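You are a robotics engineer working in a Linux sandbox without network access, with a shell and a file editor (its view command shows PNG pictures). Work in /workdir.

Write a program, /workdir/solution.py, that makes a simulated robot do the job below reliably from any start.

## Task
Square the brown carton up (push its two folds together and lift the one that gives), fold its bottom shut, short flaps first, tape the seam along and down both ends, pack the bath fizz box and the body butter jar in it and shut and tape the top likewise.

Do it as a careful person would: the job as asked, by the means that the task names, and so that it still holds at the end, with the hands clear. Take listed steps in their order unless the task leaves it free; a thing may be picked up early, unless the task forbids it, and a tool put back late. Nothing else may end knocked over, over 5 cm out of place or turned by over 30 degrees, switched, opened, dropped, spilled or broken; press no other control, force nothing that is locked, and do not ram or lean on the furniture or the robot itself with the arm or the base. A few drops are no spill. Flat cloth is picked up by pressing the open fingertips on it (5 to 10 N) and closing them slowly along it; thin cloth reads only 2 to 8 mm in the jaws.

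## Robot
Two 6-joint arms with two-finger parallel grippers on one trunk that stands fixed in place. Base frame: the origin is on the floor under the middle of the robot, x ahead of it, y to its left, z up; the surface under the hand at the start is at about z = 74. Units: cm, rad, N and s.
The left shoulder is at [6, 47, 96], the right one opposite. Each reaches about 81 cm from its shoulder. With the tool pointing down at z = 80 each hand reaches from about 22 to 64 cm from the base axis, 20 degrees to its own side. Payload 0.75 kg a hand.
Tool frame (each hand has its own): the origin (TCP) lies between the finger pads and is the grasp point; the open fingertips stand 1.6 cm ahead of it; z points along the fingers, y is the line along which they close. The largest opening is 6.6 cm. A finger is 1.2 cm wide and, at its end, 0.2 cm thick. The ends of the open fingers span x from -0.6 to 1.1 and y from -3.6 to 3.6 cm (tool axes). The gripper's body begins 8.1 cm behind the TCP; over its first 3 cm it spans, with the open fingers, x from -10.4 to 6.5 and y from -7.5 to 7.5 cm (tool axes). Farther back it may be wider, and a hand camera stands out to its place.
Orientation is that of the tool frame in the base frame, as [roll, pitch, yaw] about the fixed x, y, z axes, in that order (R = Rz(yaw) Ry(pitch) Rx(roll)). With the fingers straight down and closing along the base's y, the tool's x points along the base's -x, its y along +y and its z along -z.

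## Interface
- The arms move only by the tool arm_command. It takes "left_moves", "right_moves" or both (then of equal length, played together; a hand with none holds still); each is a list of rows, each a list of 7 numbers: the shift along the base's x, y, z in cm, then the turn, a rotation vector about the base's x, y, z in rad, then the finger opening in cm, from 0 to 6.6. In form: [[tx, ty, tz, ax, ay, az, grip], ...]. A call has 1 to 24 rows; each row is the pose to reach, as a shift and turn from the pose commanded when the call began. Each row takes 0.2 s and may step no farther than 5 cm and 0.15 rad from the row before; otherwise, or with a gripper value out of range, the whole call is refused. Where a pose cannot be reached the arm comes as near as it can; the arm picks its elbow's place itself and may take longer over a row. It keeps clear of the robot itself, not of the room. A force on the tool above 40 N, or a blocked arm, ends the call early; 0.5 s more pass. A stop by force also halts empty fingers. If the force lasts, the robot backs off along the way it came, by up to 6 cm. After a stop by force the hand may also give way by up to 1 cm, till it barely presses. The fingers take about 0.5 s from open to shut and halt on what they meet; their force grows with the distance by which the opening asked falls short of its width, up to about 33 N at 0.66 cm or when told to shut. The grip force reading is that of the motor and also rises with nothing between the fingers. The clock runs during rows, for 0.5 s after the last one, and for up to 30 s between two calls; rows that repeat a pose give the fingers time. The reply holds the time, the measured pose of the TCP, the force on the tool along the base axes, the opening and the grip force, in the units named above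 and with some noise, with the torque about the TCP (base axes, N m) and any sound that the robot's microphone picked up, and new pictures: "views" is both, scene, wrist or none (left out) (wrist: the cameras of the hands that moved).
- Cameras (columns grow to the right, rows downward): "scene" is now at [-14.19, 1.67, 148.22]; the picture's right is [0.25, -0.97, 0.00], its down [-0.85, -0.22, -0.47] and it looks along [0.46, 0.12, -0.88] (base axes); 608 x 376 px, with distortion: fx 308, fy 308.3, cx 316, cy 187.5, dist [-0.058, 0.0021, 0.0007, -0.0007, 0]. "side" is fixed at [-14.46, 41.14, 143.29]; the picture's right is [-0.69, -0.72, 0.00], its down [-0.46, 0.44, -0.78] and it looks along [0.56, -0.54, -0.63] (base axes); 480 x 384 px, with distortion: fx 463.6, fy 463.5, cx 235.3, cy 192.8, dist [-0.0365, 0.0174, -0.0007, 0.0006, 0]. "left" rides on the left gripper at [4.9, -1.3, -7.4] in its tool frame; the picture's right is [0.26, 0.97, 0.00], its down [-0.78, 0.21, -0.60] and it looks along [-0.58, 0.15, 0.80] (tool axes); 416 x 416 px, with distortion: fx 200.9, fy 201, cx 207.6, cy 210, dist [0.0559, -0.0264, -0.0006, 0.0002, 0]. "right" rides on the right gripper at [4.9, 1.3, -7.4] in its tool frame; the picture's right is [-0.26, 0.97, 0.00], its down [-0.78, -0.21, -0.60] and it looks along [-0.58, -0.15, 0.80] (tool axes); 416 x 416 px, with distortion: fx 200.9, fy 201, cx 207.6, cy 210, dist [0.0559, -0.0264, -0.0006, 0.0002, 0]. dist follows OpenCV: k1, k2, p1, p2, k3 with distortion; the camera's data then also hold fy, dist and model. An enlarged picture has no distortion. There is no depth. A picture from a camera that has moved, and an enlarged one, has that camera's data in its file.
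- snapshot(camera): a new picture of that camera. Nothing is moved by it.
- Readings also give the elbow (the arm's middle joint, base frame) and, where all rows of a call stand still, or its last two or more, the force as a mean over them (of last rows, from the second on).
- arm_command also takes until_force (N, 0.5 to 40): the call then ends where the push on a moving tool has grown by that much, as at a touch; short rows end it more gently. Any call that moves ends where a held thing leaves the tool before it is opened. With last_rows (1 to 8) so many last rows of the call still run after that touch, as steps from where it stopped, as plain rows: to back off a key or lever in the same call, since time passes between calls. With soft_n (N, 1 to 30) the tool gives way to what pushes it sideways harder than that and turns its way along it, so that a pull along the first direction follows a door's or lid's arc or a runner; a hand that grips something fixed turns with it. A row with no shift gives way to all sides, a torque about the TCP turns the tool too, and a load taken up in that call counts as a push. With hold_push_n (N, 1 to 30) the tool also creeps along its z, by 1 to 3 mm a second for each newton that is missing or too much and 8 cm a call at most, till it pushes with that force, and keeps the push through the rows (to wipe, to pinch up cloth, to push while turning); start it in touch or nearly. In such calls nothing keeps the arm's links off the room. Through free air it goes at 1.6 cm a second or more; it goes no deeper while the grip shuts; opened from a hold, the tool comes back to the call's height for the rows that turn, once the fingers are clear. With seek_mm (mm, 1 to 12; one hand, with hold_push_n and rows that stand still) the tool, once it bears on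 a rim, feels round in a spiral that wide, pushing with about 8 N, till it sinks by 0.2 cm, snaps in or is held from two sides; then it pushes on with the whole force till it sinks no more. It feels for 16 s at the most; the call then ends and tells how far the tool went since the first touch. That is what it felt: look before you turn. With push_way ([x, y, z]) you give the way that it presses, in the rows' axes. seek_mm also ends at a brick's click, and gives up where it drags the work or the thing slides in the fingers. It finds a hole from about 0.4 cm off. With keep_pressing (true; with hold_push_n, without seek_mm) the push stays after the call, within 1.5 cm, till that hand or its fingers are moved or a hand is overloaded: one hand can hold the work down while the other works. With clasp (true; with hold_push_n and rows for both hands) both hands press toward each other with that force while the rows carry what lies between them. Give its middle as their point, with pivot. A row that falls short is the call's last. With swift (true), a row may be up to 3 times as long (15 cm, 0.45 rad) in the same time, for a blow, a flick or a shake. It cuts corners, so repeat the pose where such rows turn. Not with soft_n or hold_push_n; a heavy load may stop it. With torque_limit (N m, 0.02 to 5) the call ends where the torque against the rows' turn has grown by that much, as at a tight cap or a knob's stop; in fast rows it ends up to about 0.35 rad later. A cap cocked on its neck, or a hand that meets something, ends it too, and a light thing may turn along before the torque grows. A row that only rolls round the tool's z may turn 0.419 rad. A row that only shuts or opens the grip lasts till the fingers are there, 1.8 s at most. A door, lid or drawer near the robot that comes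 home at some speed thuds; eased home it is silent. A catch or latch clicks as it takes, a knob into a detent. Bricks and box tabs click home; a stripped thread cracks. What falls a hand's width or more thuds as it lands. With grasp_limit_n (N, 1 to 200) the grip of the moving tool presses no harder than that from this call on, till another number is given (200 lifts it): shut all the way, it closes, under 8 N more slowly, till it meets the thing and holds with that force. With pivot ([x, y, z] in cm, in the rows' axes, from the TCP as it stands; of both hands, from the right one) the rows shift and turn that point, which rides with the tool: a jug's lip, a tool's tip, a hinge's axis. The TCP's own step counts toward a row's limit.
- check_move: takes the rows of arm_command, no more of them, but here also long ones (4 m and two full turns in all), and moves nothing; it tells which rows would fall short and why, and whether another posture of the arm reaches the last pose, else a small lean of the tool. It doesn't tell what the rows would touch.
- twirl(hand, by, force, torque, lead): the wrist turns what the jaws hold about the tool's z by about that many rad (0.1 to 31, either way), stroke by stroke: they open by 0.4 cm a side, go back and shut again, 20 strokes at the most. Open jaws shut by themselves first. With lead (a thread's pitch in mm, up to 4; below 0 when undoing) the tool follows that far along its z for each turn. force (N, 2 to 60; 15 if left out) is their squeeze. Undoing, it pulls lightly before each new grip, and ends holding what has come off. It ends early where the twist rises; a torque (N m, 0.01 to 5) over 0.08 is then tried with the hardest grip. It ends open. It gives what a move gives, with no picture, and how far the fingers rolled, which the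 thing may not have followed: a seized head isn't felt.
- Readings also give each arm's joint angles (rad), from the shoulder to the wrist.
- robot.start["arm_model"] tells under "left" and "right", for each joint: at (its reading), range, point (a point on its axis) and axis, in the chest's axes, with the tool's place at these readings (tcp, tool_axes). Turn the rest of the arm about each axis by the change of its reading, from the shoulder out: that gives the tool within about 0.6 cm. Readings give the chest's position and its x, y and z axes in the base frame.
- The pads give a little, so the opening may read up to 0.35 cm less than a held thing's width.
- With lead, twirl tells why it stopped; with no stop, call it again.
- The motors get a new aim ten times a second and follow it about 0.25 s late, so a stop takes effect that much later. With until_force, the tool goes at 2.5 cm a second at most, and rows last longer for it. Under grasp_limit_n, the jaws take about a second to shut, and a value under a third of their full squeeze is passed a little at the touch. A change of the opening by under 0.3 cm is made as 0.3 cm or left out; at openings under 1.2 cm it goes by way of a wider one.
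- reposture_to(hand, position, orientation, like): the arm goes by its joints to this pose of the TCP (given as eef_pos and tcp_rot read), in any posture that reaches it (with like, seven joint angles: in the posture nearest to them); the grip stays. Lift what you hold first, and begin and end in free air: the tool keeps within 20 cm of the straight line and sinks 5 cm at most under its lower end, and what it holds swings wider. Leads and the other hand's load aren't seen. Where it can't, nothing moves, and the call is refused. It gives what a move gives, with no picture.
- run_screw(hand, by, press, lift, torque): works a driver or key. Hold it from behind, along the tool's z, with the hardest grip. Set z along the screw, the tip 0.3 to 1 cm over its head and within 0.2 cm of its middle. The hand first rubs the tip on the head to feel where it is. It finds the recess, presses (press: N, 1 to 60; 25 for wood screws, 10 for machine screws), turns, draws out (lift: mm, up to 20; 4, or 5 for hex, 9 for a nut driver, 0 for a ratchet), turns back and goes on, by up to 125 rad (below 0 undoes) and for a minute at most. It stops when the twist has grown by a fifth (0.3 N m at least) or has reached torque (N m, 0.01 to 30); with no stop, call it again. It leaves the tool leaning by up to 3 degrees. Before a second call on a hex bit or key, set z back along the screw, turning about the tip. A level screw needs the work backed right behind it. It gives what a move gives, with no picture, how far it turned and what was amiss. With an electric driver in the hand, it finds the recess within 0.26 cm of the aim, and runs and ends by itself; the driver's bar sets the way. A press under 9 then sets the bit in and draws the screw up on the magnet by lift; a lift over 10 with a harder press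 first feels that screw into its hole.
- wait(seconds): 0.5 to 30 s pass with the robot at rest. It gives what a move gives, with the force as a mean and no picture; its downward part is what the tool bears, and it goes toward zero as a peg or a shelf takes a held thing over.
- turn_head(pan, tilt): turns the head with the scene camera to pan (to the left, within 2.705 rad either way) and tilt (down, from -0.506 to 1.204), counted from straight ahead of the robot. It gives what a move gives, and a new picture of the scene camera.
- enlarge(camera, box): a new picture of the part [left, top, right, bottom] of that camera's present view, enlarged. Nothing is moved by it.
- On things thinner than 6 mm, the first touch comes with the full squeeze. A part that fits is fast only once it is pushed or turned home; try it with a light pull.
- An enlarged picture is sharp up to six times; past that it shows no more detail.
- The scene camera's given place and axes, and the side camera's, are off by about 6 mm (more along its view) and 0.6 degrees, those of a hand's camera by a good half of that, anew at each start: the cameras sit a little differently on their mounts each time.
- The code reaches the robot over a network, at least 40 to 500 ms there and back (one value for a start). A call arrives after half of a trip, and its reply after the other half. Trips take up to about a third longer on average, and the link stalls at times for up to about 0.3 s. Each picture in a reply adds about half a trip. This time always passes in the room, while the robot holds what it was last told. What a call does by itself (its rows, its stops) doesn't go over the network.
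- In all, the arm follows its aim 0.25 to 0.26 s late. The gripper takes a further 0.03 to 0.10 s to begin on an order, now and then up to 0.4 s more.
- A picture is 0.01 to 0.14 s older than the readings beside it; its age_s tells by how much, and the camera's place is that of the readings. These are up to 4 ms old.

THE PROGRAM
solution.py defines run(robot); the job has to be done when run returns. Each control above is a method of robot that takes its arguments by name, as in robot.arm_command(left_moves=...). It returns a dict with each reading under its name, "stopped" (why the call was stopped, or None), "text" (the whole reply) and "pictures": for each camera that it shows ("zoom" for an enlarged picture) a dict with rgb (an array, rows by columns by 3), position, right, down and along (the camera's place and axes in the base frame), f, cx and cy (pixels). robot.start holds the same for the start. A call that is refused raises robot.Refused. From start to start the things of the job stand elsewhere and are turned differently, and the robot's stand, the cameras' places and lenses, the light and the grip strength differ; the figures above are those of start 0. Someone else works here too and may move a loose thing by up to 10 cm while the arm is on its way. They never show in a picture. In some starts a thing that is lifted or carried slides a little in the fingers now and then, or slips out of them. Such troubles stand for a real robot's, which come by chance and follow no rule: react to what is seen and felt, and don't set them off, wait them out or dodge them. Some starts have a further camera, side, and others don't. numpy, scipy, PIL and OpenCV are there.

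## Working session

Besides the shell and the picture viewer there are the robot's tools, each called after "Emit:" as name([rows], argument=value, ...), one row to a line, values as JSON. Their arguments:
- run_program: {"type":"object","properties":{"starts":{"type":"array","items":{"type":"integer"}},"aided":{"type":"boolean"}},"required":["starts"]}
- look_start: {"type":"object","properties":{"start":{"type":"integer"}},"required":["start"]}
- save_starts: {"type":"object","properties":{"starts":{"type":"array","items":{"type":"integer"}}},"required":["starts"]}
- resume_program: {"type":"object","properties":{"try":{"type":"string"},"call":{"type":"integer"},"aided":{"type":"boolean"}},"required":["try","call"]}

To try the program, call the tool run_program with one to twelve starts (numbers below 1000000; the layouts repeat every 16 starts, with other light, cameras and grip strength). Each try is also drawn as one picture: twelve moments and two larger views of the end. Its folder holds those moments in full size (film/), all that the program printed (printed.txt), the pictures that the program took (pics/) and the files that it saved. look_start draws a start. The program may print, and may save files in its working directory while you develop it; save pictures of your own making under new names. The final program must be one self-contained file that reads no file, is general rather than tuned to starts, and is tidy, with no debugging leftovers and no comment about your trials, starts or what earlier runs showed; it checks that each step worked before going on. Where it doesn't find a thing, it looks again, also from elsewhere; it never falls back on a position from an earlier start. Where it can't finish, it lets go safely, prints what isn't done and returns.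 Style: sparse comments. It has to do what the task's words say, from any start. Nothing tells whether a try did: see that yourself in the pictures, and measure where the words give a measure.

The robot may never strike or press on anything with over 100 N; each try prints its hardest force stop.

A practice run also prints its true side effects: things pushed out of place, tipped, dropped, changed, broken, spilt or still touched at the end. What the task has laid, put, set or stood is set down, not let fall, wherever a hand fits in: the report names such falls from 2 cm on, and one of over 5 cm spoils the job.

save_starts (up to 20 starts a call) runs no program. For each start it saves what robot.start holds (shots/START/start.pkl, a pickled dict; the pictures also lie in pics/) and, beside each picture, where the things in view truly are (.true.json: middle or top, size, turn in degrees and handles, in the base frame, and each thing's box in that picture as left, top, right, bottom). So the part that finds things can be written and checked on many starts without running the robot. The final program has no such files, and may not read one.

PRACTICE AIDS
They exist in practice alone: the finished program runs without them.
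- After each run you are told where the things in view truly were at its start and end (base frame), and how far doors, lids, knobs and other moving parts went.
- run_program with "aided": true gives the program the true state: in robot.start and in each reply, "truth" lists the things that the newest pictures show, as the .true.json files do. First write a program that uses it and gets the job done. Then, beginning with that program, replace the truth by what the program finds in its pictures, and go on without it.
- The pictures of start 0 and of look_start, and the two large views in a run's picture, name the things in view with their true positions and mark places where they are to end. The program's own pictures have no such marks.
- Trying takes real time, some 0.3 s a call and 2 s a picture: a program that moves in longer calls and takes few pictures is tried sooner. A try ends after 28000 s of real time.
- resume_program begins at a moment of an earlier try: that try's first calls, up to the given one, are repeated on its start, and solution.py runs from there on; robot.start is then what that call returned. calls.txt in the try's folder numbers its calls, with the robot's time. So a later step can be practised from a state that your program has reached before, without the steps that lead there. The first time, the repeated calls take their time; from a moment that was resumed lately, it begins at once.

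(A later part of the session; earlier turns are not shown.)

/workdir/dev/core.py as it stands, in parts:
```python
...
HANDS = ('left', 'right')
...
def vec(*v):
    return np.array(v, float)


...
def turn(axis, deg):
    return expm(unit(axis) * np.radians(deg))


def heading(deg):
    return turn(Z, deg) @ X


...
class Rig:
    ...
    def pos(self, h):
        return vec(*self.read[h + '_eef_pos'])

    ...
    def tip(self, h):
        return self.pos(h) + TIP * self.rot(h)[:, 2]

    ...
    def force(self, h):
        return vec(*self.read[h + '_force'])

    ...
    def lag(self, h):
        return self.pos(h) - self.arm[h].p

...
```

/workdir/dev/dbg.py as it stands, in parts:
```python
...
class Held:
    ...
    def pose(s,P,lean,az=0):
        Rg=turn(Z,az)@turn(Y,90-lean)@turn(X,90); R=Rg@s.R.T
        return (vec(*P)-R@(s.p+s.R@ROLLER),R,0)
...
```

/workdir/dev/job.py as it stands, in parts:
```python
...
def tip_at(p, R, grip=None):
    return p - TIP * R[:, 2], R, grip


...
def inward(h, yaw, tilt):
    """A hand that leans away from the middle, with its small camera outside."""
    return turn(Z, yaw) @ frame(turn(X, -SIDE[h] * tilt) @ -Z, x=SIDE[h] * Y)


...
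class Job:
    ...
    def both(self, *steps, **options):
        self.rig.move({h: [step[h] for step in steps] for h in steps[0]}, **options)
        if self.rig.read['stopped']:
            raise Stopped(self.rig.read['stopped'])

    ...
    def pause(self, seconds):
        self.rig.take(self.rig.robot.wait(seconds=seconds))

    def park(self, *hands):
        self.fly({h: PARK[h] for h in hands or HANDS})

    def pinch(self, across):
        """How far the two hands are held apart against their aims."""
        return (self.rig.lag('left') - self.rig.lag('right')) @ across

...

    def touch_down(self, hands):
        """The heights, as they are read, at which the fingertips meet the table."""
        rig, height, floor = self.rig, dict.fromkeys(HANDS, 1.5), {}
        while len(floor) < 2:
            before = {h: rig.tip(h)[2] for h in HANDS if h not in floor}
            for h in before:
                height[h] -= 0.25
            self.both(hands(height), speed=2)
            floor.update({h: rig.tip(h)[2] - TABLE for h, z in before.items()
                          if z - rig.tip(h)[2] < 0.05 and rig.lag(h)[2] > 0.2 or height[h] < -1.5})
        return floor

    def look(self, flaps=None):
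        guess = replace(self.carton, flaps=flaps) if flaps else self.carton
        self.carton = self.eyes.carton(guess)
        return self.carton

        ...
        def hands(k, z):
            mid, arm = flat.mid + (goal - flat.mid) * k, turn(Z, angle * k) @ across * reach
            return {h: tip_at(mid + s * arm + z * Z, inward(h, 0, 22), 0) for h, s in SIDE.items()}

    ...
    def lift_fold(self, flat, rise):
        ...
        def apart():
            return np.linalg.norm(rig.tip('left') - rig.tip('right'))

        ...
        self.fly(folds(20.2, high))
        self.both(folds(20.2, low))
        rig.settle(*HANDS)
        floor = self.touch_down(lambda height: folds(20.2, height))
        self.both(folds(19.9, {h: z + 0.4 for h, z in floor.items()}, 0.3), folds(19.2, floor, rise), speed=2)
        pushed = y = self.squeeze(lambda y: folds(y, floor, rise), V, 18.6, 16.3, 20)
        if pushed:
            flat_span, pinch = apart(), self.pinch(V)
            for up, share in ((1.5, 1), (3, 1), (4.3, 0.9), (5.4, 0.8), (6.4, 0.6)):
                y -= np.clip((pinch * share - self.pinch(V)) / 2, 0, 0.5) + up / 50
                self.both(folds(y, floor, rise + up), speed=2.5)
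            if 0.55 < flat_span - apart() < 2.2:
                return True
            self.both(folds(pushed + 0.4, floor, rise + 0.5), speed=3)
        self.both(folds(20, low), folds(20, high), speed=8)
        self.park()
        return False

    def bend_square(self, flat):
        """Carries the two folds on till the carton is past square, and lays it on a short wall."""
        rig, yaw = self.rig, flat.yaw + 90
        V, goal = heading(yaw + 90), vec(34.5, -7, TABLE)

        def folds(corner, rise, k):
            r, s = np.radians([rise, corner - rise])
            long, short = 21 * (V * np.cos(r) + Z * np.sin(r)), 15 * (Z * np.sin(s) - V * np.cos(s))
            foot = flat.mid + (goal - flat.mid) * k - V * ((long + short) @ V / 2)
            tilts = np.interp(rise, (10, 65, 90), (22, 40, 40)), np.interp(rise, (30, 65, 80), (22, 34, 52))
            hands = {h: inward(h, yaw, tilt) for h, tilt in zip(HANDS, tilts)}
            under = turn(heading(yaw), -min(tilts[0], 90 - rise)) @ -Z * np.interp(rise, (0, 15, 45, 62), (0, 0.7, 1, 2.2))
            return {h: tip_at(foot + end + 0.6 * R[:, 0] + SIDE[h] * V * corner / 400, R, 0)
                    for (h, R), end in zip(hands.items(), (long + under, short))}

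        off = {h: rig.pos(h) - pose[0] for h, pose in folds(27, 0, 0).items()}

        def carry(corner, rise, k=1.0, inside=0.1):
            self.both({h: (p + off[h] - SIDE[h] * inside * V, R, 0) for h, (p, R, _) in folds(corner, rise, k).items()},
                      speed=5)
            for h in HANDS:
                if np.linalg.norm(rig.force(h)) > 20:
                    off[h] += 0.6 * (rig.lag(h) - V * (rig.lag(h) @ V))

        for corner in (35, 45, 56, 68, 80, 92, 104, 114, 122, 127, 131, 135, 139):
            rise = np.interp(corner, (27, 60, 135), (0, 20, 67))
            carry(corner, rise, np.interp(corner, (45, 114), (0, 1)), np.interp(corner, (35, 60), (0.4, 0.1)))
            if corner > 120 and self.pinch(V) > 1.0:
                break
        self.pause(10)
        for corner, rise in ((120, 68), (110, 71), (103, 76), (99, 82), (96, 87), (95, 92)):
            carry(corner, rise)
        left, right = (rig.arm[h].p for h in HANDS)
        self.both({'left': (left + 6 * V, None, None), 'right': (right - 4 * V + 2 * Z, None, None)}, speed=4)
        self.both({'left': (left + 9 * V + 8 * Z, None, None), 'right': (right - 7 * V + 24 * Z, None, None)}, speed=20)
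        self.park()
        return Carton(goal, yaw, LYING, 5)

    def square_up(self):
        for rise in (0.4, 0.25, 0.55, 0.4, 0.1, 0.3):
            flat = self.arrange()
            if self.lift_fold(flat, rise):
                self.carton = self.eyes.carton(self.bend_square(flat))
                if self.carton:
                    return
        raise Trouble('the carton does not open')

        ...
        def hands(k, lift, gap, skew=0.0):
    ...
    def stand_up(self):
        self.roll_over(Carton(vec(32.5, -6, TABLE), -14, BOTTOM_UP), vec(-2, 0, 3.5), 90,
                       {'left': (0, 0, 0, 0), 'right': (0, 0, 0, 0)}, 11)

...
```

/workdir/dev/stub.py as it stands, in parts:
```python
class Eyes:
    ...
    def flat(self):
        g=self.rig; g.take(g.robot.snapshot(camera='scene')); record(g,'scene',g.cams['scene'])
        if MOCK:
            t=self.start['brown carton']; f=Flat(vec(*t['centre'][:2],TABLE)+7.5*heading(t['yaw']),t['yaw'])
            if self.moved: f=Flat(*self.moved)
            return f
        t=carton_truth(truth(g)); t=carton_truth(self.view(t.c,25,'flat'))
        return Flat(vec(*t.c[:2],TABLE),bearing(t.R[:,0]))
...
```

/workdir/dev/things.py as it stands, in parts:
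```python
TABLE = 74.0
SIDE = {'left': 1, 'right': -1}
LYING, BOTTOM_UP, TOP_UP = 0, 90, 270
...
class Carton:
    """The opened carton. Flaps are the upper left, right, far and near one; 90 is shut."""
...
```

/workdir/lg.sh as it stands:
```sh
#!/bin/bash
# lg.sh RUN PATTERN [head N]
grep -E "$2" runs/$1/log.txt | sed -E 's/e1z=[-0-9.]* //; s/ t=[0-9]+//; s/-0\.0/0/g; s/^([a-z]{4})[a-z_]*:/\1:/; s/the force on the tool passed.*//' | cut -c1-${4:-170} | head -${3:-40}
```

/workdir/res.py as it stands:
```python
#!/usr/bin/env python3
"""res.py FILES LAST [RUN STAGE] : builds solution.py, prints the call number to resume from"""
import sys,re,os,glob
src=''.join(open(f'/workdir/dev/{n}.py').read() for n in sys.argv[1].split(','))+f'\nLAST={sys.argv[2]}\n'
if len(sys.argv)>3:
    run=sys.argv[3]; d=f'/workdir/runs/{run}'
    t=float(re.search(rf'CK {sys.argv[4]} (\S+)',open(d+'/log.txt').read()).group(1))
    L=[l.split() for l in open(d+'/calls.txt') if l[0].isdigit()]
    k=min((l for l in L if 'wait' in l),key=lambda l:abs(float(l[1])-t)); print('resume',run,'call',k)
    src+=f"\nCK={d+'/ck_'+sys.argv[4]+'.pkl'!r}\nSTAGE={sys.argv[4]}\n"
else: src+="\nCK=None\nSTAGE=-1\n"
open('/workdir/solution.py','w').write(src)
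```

```bash
cd /workdir && python3 - <<'EOF'
import re
s=open('dev/job.py').read()
a=s.index("    def touch_down"); b=s.index("    def look(")
s=s[:a]+'''    def touch_down(self, hands):
        """The heights, as they are read, at which the fingertips meet the table."""
        rig, height, floor = self.rig, dict.fromkeys(HANDS, 1.5), {}
        while len(floor) < 2:
            before = {h: rig.tip(h)[2] for h in HANDS if h not in floor}
            for h in before:
                height[h] -= 0.2
            self.both(hands(height), speed=2)
            for h, z in before.items():
                pressing = rig.lag(h)[2] > 0.2 or rig.force(h)[2] > 12
                if pressing and z - rig.tip(h)[2] < 0.07 or rig.force(h)[2] > 18 or height[h] < -1.5:
                    floor[h] = rig.tip(h)[2] - TABLE
        return floor

'''+s[b:]
s=s.replace("((1.5, 1), (3, 1), (4.3, 0.9), (5.4, 0.8), (6.4, 0.6))","((1.5, 1), (3, 1), (4.3, 0.9), (5.4, 0.8), (6.4, 0.7), (7.2, 0.6))")
s=s.replace("if 0.55 < flat_span - apart() < 2.2:","if 0.55 < flat_span - apart() < 2.8:")
a=s.index("    def bend_square"); b=s.index("    def square_up")
s=s[:a]+'''    def bend_square(self, flat):
        """Carries the two folds on till the carton is past square, and lays it on a short wall."""
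        rig, yaw = self.rig, flat.yaw + 90
        U, V, goal = heading(yaw), heading(yaw + 90), vec(34.5, -7, TABLE)

        def folds(corner, rise, k=1.0, under=1.0, inside=0.1):
            slopes = rise, corner - rise
            tilts = np.interp(rise, (10, 65), (22, 40)), np.interp(rise, (25, 65, 76), (22, 38, 50))
            foot = (flat.mid - 3 * V) * (1 - k) + (goal + 7.5 * V) * k
            poses = {}
            for (h, side), wall, slope, tilt in zip(SIDE.items(), (21, 15), slopes, tilts):
                fold = foot + turn(U, side * slope) @ V * side * wall + side * V * (corner / 400 - inside)
                R = inward(h, yaw, tilt)
                below = turn(U, -side * min(tilt, 90 - slope)) @ -Z * under
                poses[h] = tip_at(fold + below + 0.6 * R[:, 0], R, 0)
            return poses

        off = {h: rig.pos(h) - pose[0] for h, pose in folds(29, 0, 0, 0, 0).items()}

        def carry(*state):
            self.both({h: (p + off[h], R, 0) for h, (p, R, _) in folds(*state).items()}, speed=5)
            for h in HANDS:
                if rig.force(h)[2] > 15:
                    off[h] += 0.7 * rig.lag(h)[2] * Z

        for corner in (37, 46, 56, 68, 80, 92, 104, 114, 122, 127, 130, 133, 136, 139, 142):
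            carry(corner, np.interp(corner, (29, 60, 135), (0, 20, 67)), np.interp(corner, (45, 114), (0, 1)),
                  np.interp(corner, (29, 56, 92, 122), (0, 0.5, 0.8, 1.6)), np.interp(corner, (35, 60), (0.4, 0.1)))
            if corner > 120 and self.pinch(V) > 0.6:
                break
        self.pause(10)
        for corner, rise in ((124, 69), (114, 72), (106, 76), (100, 80), (95, 84)):
            carry(corner, rise, 1, np.interp(corner, (95, 114), (0.8, 1.6)))
        left, right = (rig.arm[h].p for h in HANDS)
        self.both({'left': (left + V, None, None), 'right': (right - 4 * V, None, None)}, speed=3)
        self.both({'left': (left + 9 * V + 8 * Z, None, None), 'right': (right - 9 * V + 22 * Z, None, None)}, speed=20)
        self.park()
        return Carton(goal, yaw, LYING, 5)

'''+s[b:]
open('dev/job.py','w').write(s)
EOF
./res.py core,things,stub,job,hooks 2 && for i in 0 6 14; do python3 dev/mock.py $i 2>&1 | tail -2; done
```

```text
left qmin [ 0.44 -0.09  1.2  -1.46 -1.41 -1.36] qmax [0.99 0.85 2.21 0.77 1.6  0.97]
right qmin [-0.39 -0.41  1.47 -2.83 -1.66 -1.38] qmax [ 0.79  0.6   2.58 -0.05  1.43  1.83]
left qmin [ 0.44 -0.09  0.96 -1.46 -1.41 -1.35] qmax [1.02 0.94 2.21 0.77 1.64 0.97]
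right qmin [-0.39 -0.41  1.4  -2.83 -1.66 -1.38] qmax [ 0.86  0.6   2.58 -0.05  1.56  1.82]
left qmin [ 0.44 -0.09  0.86 -1.46 -1.41 -1.35] qmax [1.07 0.99 2.21 0.77 1.72 1.06]
right qmin [-0.39 -0.41  1.43 -2.83 -1.66 -1.38] qmax [ 0.85  0.6   2.58 -0.05  1.6   1.82]
```

Emit:
run_program(starts=[6,7,8,14], aided=true)

```text
start 6: the program ran to its end; ended at 144 s after 97 calls; force stops 0; side effects: none; picture: runs/053_start6/film.png
truly, at the start (base frame, cm): brown carton middle [36.5, -12.6, 74.2], turned -96.0 degrees; bath fizz box middle [35.8, 11.2, 77.4], turned -168.0 degrees; brown carton inside top [32.8, -12.2, 81.8], turned -96.0 degrees; body butter jar middle [34.3, 20.2, 77.6], turned -171.0 degrees; order board middle [35.0, 15.9, 74.4], turned -171.0 degrees; brown carton left bottom flap middle [29.1, -8.8, 74.8], turned to 0.0 degrees (shut 90.0, open 0.0); brown carton front bottom flap middle [28.4, -11.7, 74.2], turned to 0.0 degrees (shut 90.0, open 0.0); brown carton left wall middle [36.8, -9.6, 74.8], turned to 2.0 degrees (shut 90.0, open 0.0); brown carton back bottom flap middle [26.7, -26.6, 75.1], turned to 0.0 degrees (shut 90.0, open 0.0); brown carton back wall middle [34.8, -27.5, 75.1], turned to 178.0 degrees (shut 90.0, open 0.0); brown carton left top flap middle [44.5, -10.5, 74.8], turned to 0.0 degrees (shut 90.0, open 0.0); brown carton front top flap middle [44.6, -13.5, 74.2], turned to 0.0 degrees (shut 90.0, open 0.0); brown carton back top flap middle [42.9, -28.4, 75.1], turned to 0.0 degrees (shut 90.0, open 0.0); carton leaflet middle [69.9, -20.0, 87.3], turned -110.0 degrees
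truly, at the end (base frame, cm): brown carton middle [32.6, 1.2, 85.9], turned 167.0 degrees; bath fizz box middle [35.8, 11.2, 77.4], turned -168.0 degrees; brown carton inside top [31.0, -6.3, 89.6], turned 167.0 degrees; body butter jar middle [34.3, 20.2, 77.6], turned -171.0 degrees; brown carton back bottom flap middle [29.1, -13.8, 94.0], turned to 0.0 degrees (shut 90.0, open 0.0); brown carton front bottom flap middle [32.6, 1.1, 94.0], turned to 1.4 degrees (shut 90.0, open 0.0); brown carton back wall middle [29.1, -13.8, 85.9], turned to 90.6 degrees (shut 90.0, open 0.0); brown carton right bottom flap middle [20.5, -4.0, 93.6], turned to 0.8 degrees (shut 90.0, open 0.0); brown carton left bottom flap middle [41.3, -8.7, 93.6], turned to 0.0 degrees (shut 90.0, open 0.0); brown carton right wall middle [20.5, -4.0, 85.9], turned to 89.4 degrees (shut 90.0, open 0.0); brown carton left wall middle [41.3, -8.7, 85.9], turned to 89.4 degrees (shut 90.0, open 0.0); brown carton back top flap middle [29.1, -13.8, 77.8], turned to -0.4 degrees (shut 90.0, open 0.0); order board middle [35.0, 15.9, 74.4], turned -171.0 degrees; brown carton front top flap middle [32.6, 1.1, 77.8], turned to 1.8 degrees (shut 90.0, open 0.0); brown carton right top flap middle [20.5, -4.0, 78.2], turned to 0.3 degrees (shut 90.0, open 0.0); brown carton left top flap middle [41.3, -8.7, 78.2], turned to 0.0 degrees (shut 90.0, open 0.0)
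truly, parts that move: brown carton left bottom flap turns from 90 (shut) to 0 (open) degrees: 0 at the start, 0 to 0 on the way, 0 at the end; brown carton front bottom flap turns from 90 (shut) to 0 (open) degrees: 0 at the start, 0 to 2.2 on the way, 1.4 at the end; brown carton left wall turns from 90 (shut) to 0 (open) degrees: 2 at the start, 2 to 135 on the way, 89.4 at the end; brown carton back bottom flap turns from 90 (shut) to 0 (open) degrees: 0 at the start, 0 to 0 on the way, 0 at the end; brown carton back wall turns from 90 (shut) to 0 (open) degrees: 178 at the start, 45 to 178 on the way, 90.6 at the end; brown carton left top flap turns from 90 (shut) to 0 (open) degrees: 0 at the start, 0 to 0 on the way, 0 at the end; brown carton front top flap turns from 90 (shut) to 0 (open) degrees: 0 at the start, 0 to 4.7 on the way, 1.8 at the end; brown carton back top flap turns from 90 (shut) to 0 (open) degrees: 0 at the start, -0.6 to 0 on the way, -0.4 at the end

start 7: the program ran to its end; ended at 163 s after 108 calls; force stops 0; side effects: none; picture: runs/053_start7/film.png
truly, at the start (base frame, cm): brown carton middle [36.2, 8.2, 74.2], turned -105.0 degrees; bath fizz box middle [46.1, 31.9, 77.4], turned -83.0 degrees; brown carton inside top [32.6, 9.1, 81.8], turned -105.0 degrees; body butter jar middle [37.0, 31.3, 77.6], turned -86.0 degrees; brown carton back wall middle [32.4, -6.3, 75.1], turned to 178.0 degrees (shut 90.0, open 0.0); brown carton back top flap middle [40.3, -8.4, 75.1], turned to 0.0 degrees (shut 90.0, open 0.0); brown carton back bottom flap middle [24.5, -4.3, 75.1], turned to 0.0 degrees (shut 90.0, open 0.0); brown carton left wall middle [36.9, 11.1, 74.8], turned to 2.0 degrees (shut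 90.0, open 0.0); brown carton front top flap middle [44.0, 6.1, 74.2], turned to 0.0 degrees (shut 90.0, open 0.0); brown carton left top flap middle [44.4, 9.1, 74.8], turned to 0.0 degrees (shut 90.0, open 0.0); brown carton front bottom flap middle [28.3, 10.2, 74.2], turned to 0.0 degrees (shut 90.0, open 0.0); brown carton left bottom flap middle [29.4, 13.0, 74.8], turned to 0.0 degrees (shut 90.0, open 0.0); order board middle [41.3, 31.6, 74.4], turned -86.0 degrees; carton leaflet middle [69.9, 0.7, 87.3], turned -85.0 degrees; red tape gun middle [41.0, -38.0, 76.9], turned 10.0 degrees
truly, at the end (base frame, cm): brown carton middle [35.1, 3.4, 85.9], turned 169.0 degrees; bath fizz box middle [46.1, 31.9, 77.4], turned -83.0 degrees; brown carton inside top [33.6, -4.2, 89.6], turned 169.0 degrees; body butter jar middle [37.0, 31.3, 77.6], turned -86.0 degrees; brown carton back bottom flap middle [32.3, -11.8, 94.0], turned to 0.0 degrees (shut 90.0, open 0.0); brown carton front bottom flap middle [35.1, 3.4, 94.0], turned to 0.0 degrees (shut 90.0, open 0.0); brown carton right bottom flap middle [23.2, -2.1, 93.6], turned to 0.0 degrees (shut 90.0, open 0.0); brown carton back wall middle [32.3, -11.8, 85.9], turned to 89.4 degrees (shut 90.0, open 0.0); brown carton left bottom flap middle [44.1, -6.3, 93.6], turned to 0.0 degrees (shut 90.0, open 0.0); brown carton right wall middle [23.2, -2.1, 85.9], turned to 90.6 degrees (shut 90.0, open 0.0); brown carton back top flap middle [32.3, -11.7, 77.8], turned to 0.2 degrees (shut 90.0, open 0.0); brown carton front top flap middle [35.1, 3.4, 77.8], turned to 0.0 degrees (shut 90.0, open 0.0); red tape gun middle [41.0, -38.0, 76.9], turned 10.0 degrees; brown carton left wall middle [44.1, -6.3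, 85.9], turned to 90.6 degrees (shut 90.0, open 0.0); brown carton right top flap middle [23.2, -2.1, 78.2], turned to 0.1 degrees (shut 90.0, open 0.0); order board middle [41.3, 31.6, 74.4], turned -86.0 degrees
truly, parts that move: brown carton back wall turns from 90 (shut) to 0 (open) degrees: 178 at the start, 45 to 178 on the way, 89.4 at the end; brown carton back top flap turns from 90 (shut) to 0 (open) degrees: 0 at the start, 0 to 0.2 on the way, 0.2 at the end; brown carton back bottom flap turns from 90 (shut) to 0 (open) degrees: 0 at the start, 0 to 0 on the way, 0 at the end; brown carton left wall turns from 90 (shut) to 0 (open) degrees: 2 at the start, 2 to 135 on the way, 90.6 at the end; brown carton front top flap turns from 90 (shut) to 0 (open) degrees: 0 at the start, 0 to 0 on the way, 0 at the end; brown carton left top flap turns from 90 (shut) to 0 (open) degrees: 0 at the start, 0 to 0 on the way, 0 at the end; brown carton front bottom flap turns from 90 (shut) to 0 (open) degrees: 0 at the start, 0 to 0 on the way, 0 at the end; brown carton left bottom flap turns from 90 (shut) to 0 (open) degrees: 0 at the start, 0 to 0 on the way, 0 at the end

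start 8: the program ran to its end; ended at 192 s after 128 calls; force stops 0; side effects: none; picture: runs/053_start8/film.png
truly, at the start (base frame, cm): brown carton middle [37.6, -7.7, 74.2], turned 17.0 degrees; bath fizz box middle [44.8, 20.8, 77.4], turned -92.0 degrees; brown carton inside top [38.6, -11.2, 81.8], turned 17.0 degrees; body butter jar middle [35.8, 21.6, 77.6], turned -95.0 degrees; order board middle [40.0, 21.3, 74.4], turned -95.0 degrees; brown carton back top flap middle [49.6, 4.4, 75.1], turned to 0.0 degrees (shut 90.0, open 0.0); brown carton left bottom flap middle [36.9, -15.9, 74.8], turned to 0.0 degrees (shut 90.0, open 0.0); brown carton front top flap middle [35.2, 0.1, 74.2], turned to 0.0 degrees (shut 90.0, open 0.0); brown carton left wall middle [34.7, -8.5, 74.8], turned to 2.0 degrees (shut 90.0, open 0.0); brown carton left top flap middle [32.5, -1.1, 74.8], turned to 0.0 degrees (shut 90.0, open 0.0); brown carton front bottom flap middle [39.9, -15.4, 74.2], turned to 0.0 degrees (shut 90.0, open 0.0); brown carton back wall middle [51.9, -3.3, 75.1], turned to 178.0 degrees (shut 90.0, open 0.0); brown carton back bottom flap middle [54.3, -11.1, 75.1], turned to 0.0 degrees (shut 90.0, open 0.0); red tape gun middle [41.0, -48.0, 76.9], turned 10.0 degrees
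truly, at the end (base frame, cm): brown carton middle [35.4, 0.3, 85.9], turned 162.0 degrees; bath fizz box middle [44.8, 20.8, 77.4], turned -92.0 degrees; brown carton inside top [33.0, -7.0, 89.6], turned 162.0 degrees; body butter jar middle [35.8, 21.6, 77.6], turned -95.0 degrees; brown carton back bottom flap middle [31.0, -14.4, 94.0], turned to 0.4 degrees (shut 90.0, open 0.0); brown carton front bottom flap middle [35.4, 0.2, 94.0], turned to 1.2 degrees (shut 90.0, open 0.0); brown carton back wall middle [31.0, -14.5, 85.9], turned to 88.7 degrees (shut 90.0, open 0.0); brown carton left bottom flap middle [43.3, -10.4, 93.6], turned to 0.0 degrees (shut 90.0, open 0.0); brown carton right bottom flap middle [23.0, -3.8, 93.6], turned to 0.1 degrees (shut 90.0, open 0.0); brown carton left wall middle [43.3, -10.4, 85.9], turned to 91.3 degrees (shut 90.0, open 0.0); brown carton right wall middle [23.0, -3.8, 85.9], turned to 91.3 degrees (shut 90.0, open 0.0); brown carton back top flap middle [31.0, -14.4, 77.8], turned to 0.4 degrees (shut 90.0, open 0.0); order board middle [40.0, 21.3, 74.4], turned -95.0 degrees; brown carton front top flap middle [35.4, 0.2, 77.8], turned to 1.4 degrees (shut 90.0, open 0.0); brown carton left top flap middle [43.3, -10.4, 78.2], turned to 0.4 degrees (shut 90.0, open 0.0); brown carton right top flap middle [22.9, -3.7, 78.2], turned to -1.3 degrees (shut 90.0, open 0.0)
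truly, parts that move: brown carton back top flap turns from 90 (shut) to 0 (open) degrees: 0 at the start, 0 to 0.5 on the way, 0.4 at the end; brown carton left bottom flap turns from 90 (shut) to 0 (open) degrees: 0 at the start, 0 to 0 on the way, 0 at the end; brown carton front top flap turns from 90 (shut) to 0 (open) degrees: 0 at the start, 0 to 5.8 on the way, 1.4 at the end; brown carton left wall turns from 90 (shut) to 0 (open) degrees: 2 at the start, 2 to 135 on the way, 91.3 at the end; brown carton left top flap turns from 90 (shut) to 0 (open) degrees: 0 at the start, 0 to 0.4 on the way, 0.4 at the end; brown carton front bottom flap turns from 90 (shut) to 0 (open) degrees: 0 at the start, 0 to 1.2 on the way, 1.2 at the end; brown carton back wall turns from 90 (shut) to 0 (open) degrees: 178 at the start, 45 to 178 on the way, 88.7 at the end; brown carton back bottom flap turns from 90 (shut) to 0 (open) degrees: 0 at the start, 0 to 0.6 on the way, 0.4 at the end

start 14: the program ran to its end; ended at 139 s after 97 calls; force stops 0; side effects: none; picture: runs/053_start14/film.png
truly, at the start (base frame, cm): brown carton middle [34.1, -15.3, 74.2], turned -90.0 degrees; bath fizz box middle [39.2, 14.0, 77.4], turned 94.0 degrees; brown carton inside top [30.4, -15.3, 81.8], turned -90.0 degrees; body butter jar middle [48.3, 14.2, 77.6], turned 91.0 degrees; brown carton left wall middle [34.1, -12.3, 74.8], turned to 2.0 degrees (shut 90.0, open 0.0); brown carton left bottom flap middle [26.3, -12.3, 74.8], turned to 0.0 degrees (shut 90.0, open 0.0); brown carton front bottom flap middle [25.9, -15.3, 74.2], turned to 0.0 degrees (shut 90.0, open 0.0); brown carton back wall middle [34.1, -30.3, 75.1], turned to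 178.0 degrees (shut 90.0, open 0.0); brown carton back bottom flap middle [25.9, -30.3, 75.1], turned to 0.0 degrees (shut 90.0, open 0.0); brown carton left top flap middle [41.8, -12.3, 74.8], turned to 0.0 degrees (shut 90.0, open 0.0); brown carton front top flap middle [42.2, -15.3, 74.2], turned to 0.0 degrees (shut 90.0, open 0.0); order board middle [44.0, 14.1, 74.4], turned 91.0 degrees; brown carton right bottom flap middle [26.3, -33.3, 74.4], turned to -0.0 degrees (shut 90.0, open 0.0); brown carton right wall middle [34.1, -33.4, 74.4], turned to 2.0 degrees (shut 90.0, open 0.0); brown carton back top flap middle [42.2, -30.3, 75.1], turned to 0.0 degrees (shut 90.0, open 0.0); brown carton right top flap middle [41.8, -33.3, 74.4], turned to -0.0 degrees (shut 90.0, open 0.0)
truly, at the end (base frame, cm): brown carton middle [35.1, 1.2, 85.9], turned 166.0 degrees; bath fizz box middle [39.2, 14.0, 77.4], turned 94.0 degrees; brown carton inside top [33.2, -6.2, 89.6], turned 166.0 degrees; body butter jar middle [48.3, 14.2, 77.6], turned 91.0 degrees; brown carton back bottom flap middle [31.1, -13.6, 94.0], turned to 0.0 degrees (shut 90.0, open 0.0); brown carton front bottom flap middle [35.1, 1.2, 94.0], turned to -0.0 degrees (shut 90.0, open 0.0); brown carton back wall middle [31.1, -13.6, 85.9], turned to 91.5 degrees (shut 90.0, open 0.0); brown carton right bottom flap middle [22.7, -3.7, 93.6], turned to 0.4 degrees (shut 90.0, open 0.0); brown carton left bottom flap middle [43.4, -8.7, 93.6], turned to 0.0 degrees (shut 90.0, open 0.0); brown carton right wall middle [22.7, -3.7, 85.9], turned to 88.5 degrees (shut 90.0, open 0.0); brown carton back top flap middle [31.1, -13.6, 77.8], turned to 0.0 degrees (shut 90.0, open 0.0); brown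 carton left wall middle [43.4, -8.7, 85.9], turned to 88.5 degrees (shut 90.0, open 0.0); brown carton front top flap middle [35.1, 1.2, 77.8], turned to -0.0 degrees (shut 90.0, open 0.0); order board middle [44.0, 14.1, 74.4], turned 91.0 degrees; brown carton right top flap middle [22.7, -3.6, 78.2], turned to 0.1 degrees (shut 90.0, open 0.0); brown carton left top flap middle [43.4, -8.7, 78.2], turned to 0.0 degrees (shut 90.0, open 0.0)
truly, parts that move: brown carton left wall turns from 90 (shut) to 0 (open) degrees: 2 at the start, 2 to 135 on the way, 88.5 at the end; brown carton left bottom flap turns from 90 (shut) to 0 (open) degrees: 0 at the start, 0 to 0 on the way, 0 at the end; brown carton front bottom flap turns from 90 (shut) to 0 (open) degrees: 0 at the start, 0 to 0 on the way, -0 at the end; brown carton back wall turns from 90 (shut) to 0 (open) degrees: 178 at the start, 45 to 178 on the way, 91.5 at the end; brown carton back bottom flap turns from 90 (shut) to 0 (open) degrees: 0 at the start, 0 to 0 on the way, 0 at the end; brown carton left top flap turns from 90 (shut) to 0 (open) degrees: 0 at the start, 0 to 0 on the way, 0 at the end; brown carton front top flap turns from 90 (shut) to 0 (open) degrees: 0 at the start, 0 to 0 on the way, -0 at the end; brown carton right bottom flap turns from 90 (shut) to 0 (open) degrees: -0 at the start, -0 to 0.4 on the way, 0.4 at the end
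```

```bash
cd /workdir && for s in 6 7 8 14; do echo "-- $s"; ./lg.sh 053_start$s "bend_sq" 40 | sed -n '11,12p;17,22p' | cut -c1-44 | paste -sd' ' | sed 's/bend://g; s/| l[^ ]*//g' | cut -c1-330; done; ./lg.sh 053_start7 "roll|sque" 60 | tail -17
```

```text
-- 6
26 c=34.8,1.3,90.3 y-8 th=133  36.2, 26 c=34.9,1.0,90.5 y-8 th=135  36.3, 32 c=34.4,-5.6,88.6 y-7 th=109  35.8 32 c=34.4,-6.6,87.6 y-7 th=106  35.8 34 c=34.2,-6.8,84.7 y-7 th=79  35.7, 35 c=34.4,-6.7,84.7 y-7 th=78  35.5, 36 c=34.4,-6.7,84.7 y-7 th=78  27.9,
-- 7
26 c=35.2,1.3,90.5 y-5 th=135  35.9, 32 c=35.0,-0.7,90.6 y-5 th=132  35.7 34 c=34.5,-8.2,84.7 y-3 th=81  35.0, 35 c=34.5,-8.2,84.7 y-3 th=81  34.9, 36 c=34.5,-8.2,84.7 y-3 th=81  28.0,
-- 8
32 c=36.6,-0.8,90.7 y7 th=135  35.9, 32 c=37.1,-2.7,90.2 y10 th=125  35.9 35 c=37.1,-7.7,84.8 y10 th=85  35.2, 36 c=37.1,-7.7,84.8 y10 th=85  28.0,
-- 14
26 c=36.0,1.4,90.6 y-2 th=135  36.2, 26 c=36.1,1.1,90.7 y-5 th=135  36.7, 32 c=36.1,-6.6,87.1 y1 th=103  35.7, 34 c=36.1,-6.8,84.8 y1 th=83  35.0,3 35 c=36.1,-6.8,84.8 y1 th=83  35.1,1 36 c=36.1,-6.8,84.8 y1 th=83  27.9,2
sque:3 c=34.5,-8.3,84.7 y-3 th=82 | l 33.1,0.2,88.2 e=0.1,0,-0.1 F=-6,7,6 | r 32.2,-16.3,88.3 e=0.2,0.0,0 F=-6,-3,7 
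sque:3 c=34.7,-8.2,84.8 y-4 th=83 | l 33.3,0.0,88.2 e=0.3,0.0,-0.1 F=-6,10,6 | r 32.3,-16.2,88.3 e=0.2,0,0 F=-6,-7,7 
sque:3 c=34.8,-8.1,84.8 y-4 th=85 | l 33.5,-0.1,88.3 e=0.4,0.1,0 F=-5,10,7 | r 32.4,-16.0,88.3 e=0.3,-0.1,-0.1 F=-7,-8,7 
sque:3 c=34.8,-8.0,84.8 y-4 th=87 | l 33.5,-0.2,88.3 e=0.5,0.2,0 F=-5,10,7 | r 32.4,-15.9,88.3 e=0.3,-0.1,-0.1 F=-7,-8,7 
sque:3 c=34.8,-7.8,84.9 y-5 th=90 | l 33.6,-0.4,88.4 e=0.6,0.2,0.0 F=-6,13,7 | r 32.4,-15.7,88.3 e=0.3,-0.2,-0.1 F=-7,-10,7 
roll:28 c=34.7,-7.8,87.5 y-4 th=90 | l 33.3,-0.3,90.9 e=0.3,0.3,-0.4 F=8,-0,-10 | r 32.3,-15.6,91.0 e=0.1,-0.1,-0.3 F=6,-4,-11 
roll:30 c=34.0,-7.0,92.5 y-5 th=83 pitch=-30 | l 35.0,0.2,96.1 e=0.2,0.2,-0.2 F=-1,2,-7 | r 33.0,-14.9,96.0 e=0.0,-0.1,-0.4 F=6,-2,-9 
roll:30 c=33.6,-6.3,93.3 y-9 th=81 F[0 0 0 0] pitch=-60 | l 2.1,7.1,6.1 e=0.3,0.2,-0.3 F=-9,9,4 | r 1.4,-8.1,6.3 e=0,-0.1,-0.1 F=-0,-3,5 
roll:30 c=33.3,-5.5,89.6 y-13 th=80 F[0 0 0 0] pitch=-81 | l 3.2,7.1,0.8 e=0.3,0.3,-0.3 F=-9,8,4 | r 2.6,-8.3,1.0 e=0,-0.1,-0.1 F=-6,-8,7 
roll:31 c=33.4,-5.5,87.0 y-13 th=80 F[0 0 0 0] pitch=-82 | l 3.3,7.1,-1.9 e=0.4,0.3,-0.2 F=-7,8,5 | r 2.5,-8.3,-1.6 e=0,0,0 F=-6,-8,8 
roll:37 c=33.4,-5.5,86.9 y-10 th=87 F[0 0 0 0] pitch=-82 | l 2.2,7.2,-1.9 e=0.5,0.4,-0.3 F=10,-2,-10 | r 3.6,-8.5,-1.8 e=0,-0.1,-0.2 F=-9,-6,7 
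roll:37 c=33.3,-5.5,86.9 y-11 th=90 F[0 0 0 0] pitch=-82 | l 1.8,7.2,-1.9 e=0.4,0.4,-0.3 F=11,-2,-8 | r 4.1,-8.5,-1.8 e=0,-0.1,-0.2 F=-8,-6,7 
roll:38 c=33.7,-4.2,85.9 y-11 th=91 F[0 0 0 0] | l 1.4,8.8,-2.1 e=-0.1,0.0,-0.1 F=8,-6,-9 | r 3.9,-13.0,-2.1 e=0.0,0.1,-0.1 F=6,4,-10 
roll:39 c=33.7,-4.2,85.9 y-11 th=91 F[0 0 0 0] | l 3.4,12.7,14.1 e=0,0.0,0 F=0,-1,-7 | r 2.0,-17.1,13.9 e=0.0,-0.1,-0.2 F=-2,2,-8 
roll:40 c=33.7,-4.2,85.9 y-11 th=91 F[0 0 0 0] | l 17.8,15.2,19.2 e=0.0,0,0.1 F=0,1,-7 
roll:40 c=33.7,-4.2,85.9 y-11 th=91 F[0 0 0 0] | l -10.3,22.5,16.0 e=0,-0.1,0.4 F=1,-1,-6 
roll:41 c=33.7,-4.2,85.9 y-11 th=91 F[0 0 0 0] | r -0.9,-24.9,16.0 e=-0.1,0,0.3 F=1,0,-7 
```

```bash
cd /workdir && sed -i "s/self.pause(10)/self.pause(20)/; s/'right': (0, 0, 0, 0)}, 11)/'right': (0, 0, 0, 0)}, 14)/" dev/job.py && ./res.py core,things,stub,job,hooks 7 053_start7 2
```

```text
resume 053_start7 call ['108', '162.6', 's', 'wait']
```

Emit:
resume_program(try="053_start7", call=108, aided=true)

```text
start 7: the program ran to its end; ended at 228 s after 33 calls; force stops 1, the hardest at 48 N; side effects: order carton right bottom is still touched; order carton front bottom is still touched; order carton back bottom is still touched; picture: runs/054_start7/film.png
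truly, at the start (base frame, cm): brown carton middle [36.2, 8.2, 74.2], turned -105.0 degrees; bath fizz box middle [46.1, 31.9, 77.4], turned -83.0 degrees; brown carton inside top [32.6, 9.1, 81.8], turned -105.0 degrees; body butter jar middle [37.0, 31.3, 77.6], turned -86.0 degrees; brown carton back wall middle [32.4, -6.3, 75.1], turned to 178.0 degrees (shut 90.0, open 0.0); brown carton back top flap middle [40.3, -8.4, 75.1], turned to 0.0 degrees (shut 90.0, open 0.0); brown carton back bottom flap middle [24.5, -4.3, 75.1], turned to 0.0 degrees (shut 90.0, open 0.0); brown carton left wall middle [36.9, 11.1, 74.8], turned to 2.0 degrees (shut 90.0, open 0.0); brown carton front top flap middle [44.0, 6.1, 74.2], turned to 0.0 degrees (shut 90.0, open 0.0); brown carton left top flap middle [44.4, 9.1, 74.8], turned to 0.0 degrees (shut 90.0, open 0.0); brown carton front bottom flap middle [28.3, 10.2, 74.2], turned to 0.0 degrees (shut 90.0, open 0.0); brown carton left bottom flap middle [29.4, 13.0, 74.8], turned to 0.0 degrees (shut 90.0, open 0.0); order board middle [41.3, 31.6, 74.4], turned -86.0 degrees; carton leaflet middle [69.9, 0.7, 87.3], turned -85.0 degrees; red tape gun middle [41.0, -38.0, 76.9], turned 10.0 degrees
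truly, at the end (base frame, cm): brown carton middle [34.0, 8.3, 86.0], turned -170.0 degrees; bath fizz box middle [46.1, 31.9, 77.4], turned -83.0 degrees; brown carton inside top [35.3, 0.7, 89.7], turned -170.0 degrees; body butter jar middle [37.0, 31.3, 77.6], turned -86.0 degrees; brown carton back bottom flap middle [35.6, -7.6, 94.1], turned to -8.7 degrees (shut 90.0, open 0.0); brown carton back wall middle [35.6, -7.0, 86.0], turned to 94.0 degrees (shut 90.0, open 0.0); brown carton right bottom flap middle [27.9, -0.8, 91.0], turned to 73.2 degrees (shut 90.0, open 0.0); brown carton front bottom flap middle [33.8, 8.9, 94.1], turned to -9.6 degrees (shut 90.0, open 0.0); brown carton right wall middle [24.3, -1.1, 85.9], turned to 86.0 degrees (shut 90.0, open 0.0); brown carton left bottom flap middle [42.0, 2.1, 91.9], turned to 60.3 degrees (shut 90.0, open 0.0); brown carton back top flap middle [35.7, -6.8, 77.9], turned to 2.8 degrees (shut 90.0, open 0.0); brown carton left wall middle [45.4, 2.4, 86.2], turned to 86.0 degrees (shut 90.0, open 0.0); brown carton front top flap middle [34.1, 8.4, 77.9], turned to -1.3 degrees (shut 90.0, open 0.0); brown carton right top flap middle [24.4, -1.1, 78.1], turned to 0.1 degrees (shut 90.0, open 0.0); brown carton left top flap middle [45.4, 2.4, 78.4], turned to 0.0 degrees (shut 90.0, open 0.0); red tape gun middle [41.0, -38.0, 76.9], turned 10.0 degrees
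truly, parts that move: brown carton back wall turns from 90 (shut) to 0 (open) degrees: 178 at the start, 45 to 178 on the way, 94 at the end; brown carton back top flap turns from 90 (shut) to 0 (open) degrees: 0 at the start, -1.8 to 3.6 on the way, 2.8 at the end; brown carton back bottom flap turns from 90 (shut) to 0 (open) degrees: 0 at the start, -98.7 to 0 on the way, -8.7 at the end; brown carton left wall turns from 90 (shut) to 0 (open) degrees: 2 at the start, 2 to 135 on the way, 86 at the end; brown carton front top flap turns from 90 (shut) to 0 (open) degrees: 0 at the start, -2.6 to 10.3 on the way, -1.3 at the end; brown carton left top flap turns from 90 (shut) to 0 (open) degrees: 0 at the start, 0 to 0 on the way, 0 at the end; brown carton front bottom flap turns from 90 (shut) to 0 (open) degrees: 0 at the start, -96.2 to 0 on the way, -9.6 at the end; brown carton left bottom flap turns from 90 (shut) to 0 (open) degrees: 0 at the start, 0 to 115.2 on the way, 60.3 at the end
FAILED in fold Stopped('stopped in row 3 (left hand): the force on the tool passed its limit at 48 N (the readings are from after the stop); the commanded pose is no
```

```bash
cd /workdir && ./lg.sh 054_start7 "splay|fold" 40 190; ls runs/054_start7/film
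```

```text
== 3 splay
spla:7 c=33.7,-4.2,85.9 y-11 th=91 F[0 0 0 0] | l -0.1,5.0,12.3 e=-0.2,-0.1,-0.1 F=-9,13,-4 | r 0.0,-5.2,12.4 e=0.0,0,0 F=-7,-10,-4 
spla:8 c=33.7,-4.1,85.9 y-11 th=90 F[-1 -0 0 0] | l -0.2,4.9,5.5 e=-0.2,-0.2,0.0 F=2,-3,7 | r -0.1,-5.2,5.6 e=0,0.1,0.2 F=3,1,8 
spla:9 c=33.7,-4.1,85.9 y-11 th=91 F[-3 -2 0 0] | l -0.2,4.9,5.2 e=-0.2,-0.2,-0.3 F=6,-10,5 | r 0.0,-5.3,5.5 e=0.0,0.0,0.0 F=1,3,8 
spla:10 c=33.5,-3.8,85.9 y-11 th=90 F[-96 -99 0 0] | l 0.2,12.8,-0.3 e=-0.2,-0.1,0.2 F=2,-2,9 | r 0.2,-13.5,-0.2 e=0.1,0.0,0.2 F=2,1,9 
spla:11 c=33.6,-3.9,85.9 y-11 th=90 F[-48 -50 0 0] | l 0.2,11.3,13.6 e=-0.1,0.0,0.2 F=-0,0,-7 | r 0.0,-11.9,13.5 e=0.0,0,0.1 F=0,1,-8 
spla:12 c=33.6,-3.9,85.9 y-11 th=90 F[-48 -50 0 0] | l -10.1,22.5,16.0 e=-0.1,0.1,0.4 F=8,-10,3 | r -1.1,-25.2,16.1 e=-0.1,0.1,0.4 F=9,5,4 
== 4 fold
fold:4 c=33.6,-3.9,85.9 y-11 th=90 F[-48 -50 0 0] | l -10.0,3.2,14.4 e=0,0,0 F=-3,11,-4 | r 13.1,-4.0,10.8 e=-0.1,0,-0.1 F=-17,-11,-7 
fold:5 c=33.6,-3.9,85.9 y-11 th=90 F[-48 -50 0 0] | l -10.1,-0.2,1.5 e=-0.1,0.1,-0.2 F=1,-2,5 | r 13.3,-0.4,5.6 e=0.1,0,-0.2 F=-16,-12,-3 
fold:6 c=33.6,-3.9,85.9 y-11 th=90 F[-48 -50 0 0] | l -9.9,-0.2,1.5 e=0.1,0.0,-0.2 F=-2,13,-1 | r 13.2,-0.3,5.7 e=0.0,0.1,-0.1 F=20,14,3 
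fold:7 c=33.7,-3.9,85.9 y-11 th=90 F[-48 -49 0 0] | l -8.3,-0.4,1.2 e=-0.2,-0.1,-0.1 F=-4,12,0 
fold:8 c=33.6,-4.1,86.0 y-11 th=89 F[-48 -49 97 0] | r 8.5,0.5,-1.2 e=-0.1,0.3,0.3 F=3,3,8 
fold:9 c=33.6,-4.1,86.0 y-11 th=89 F[-48 -49 98 0] | l -8.9,0.9,7.5 e=-0.1,0.0,0.2 F=-0,-1,-6 
fold:10 c=34.1,-3.6,85.9 y-16 th=92 F[-48 -49 100 86] | l -2.7,1.8,2.0 e=-0.4,-0.4,0.4 F=-1,-5,11 
fold:11 c=34.1,-3.7,85.9 y-16 th=92 F[-48 -49 100 105] | l 0.9,2.3,-1.5 e=-0.1,-0.2,0.1 F=-6,12,2 
fold:12 c=34.0,-3.8,85.9 y-16 th=92 F[-48 -49 96 105] | r 11.7,-4.8,9.0 e=0,-0.1,0.0 F=-2,0,-8 
fold:13 c=34.0,-3.8,85.9 y-16 th=92 F[-48 -49 96 105] | r 4.3,-18.0,10.6 e=0,0.0,0.8 F=10,4,3 
fold:15 c=34.0,-3.8,85.9 y-16 th=92 F[-48 -49 96 105] | r 3.1,-17.2,1.0 e=0.1,-0.1,0.2 F=2,-0,5 
fold:16 c=34.0,-3.8,85.9 y-16 th=92 F[-48 -49 96 105] | r 2.9,-17.3,0.8 e=-0.1,-0.1,-0.1 F=-6,-2,0 
fold:17 c=34.9,1.7,87.2 y-14 th=87 F[-48 -37 115 109] pitch=-73 | r 3.6,-7.9,0.6 e=0.1,-0.2,-0.2 F=2,-4,6 
fold:18 c=34.3,2.2,86.7 y-11 th=88 F[-48 -34 65 64] pitch=-83 | l 1.1,-1.6,10.6 e=-0.1,0,0.3 F=1,0,-6 
fold:19 c=34.3,2.2,86.7 y-11 th=88 F[-48 -34 65 64] pitch=-83 | l -4.5,8.6,12.9 e=-0.1,0.1,0.4 F=10,-8,1 
fold:21 c=34.3,2.2,86.7 y-11 th=88 F[-48 -34 65 64] pitch=-83 | l -6.4,14.1,4.9 e=0.1,0,0.5 F=9,-6,-0 
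fold:22 c=34.3,0.6,85.9 y8 th=84 F[-6 -11 60 70] | l -5.3,4.1,2.2 e=0.4,0.3,1.5 F=-7,11,28 
fold:23 c=34.3,0.4,85.9 y8 th=84 F[-5 -10 60 71] | l -5.3,4.0,2.1 e=0.5,0.2,2.4 F=-8,13,36 
fold:24 c=34.8,0.7,86.0 y10 th=86 F[-10 -8 60 73] | r 1.8,-8.8,0 e=-0.1,0,0 F=11,6,4  STOP row 3 (left hand): 
  File "solution.py", line 761, in fold
00_0s.png
01_18s.png
02_33s.png
03_53s.png
04_70s.png
05_87s.png
06_104s.png
07_128s.png
08_151s.png
09_182s.png
10_202s.png
11_228s.png
```

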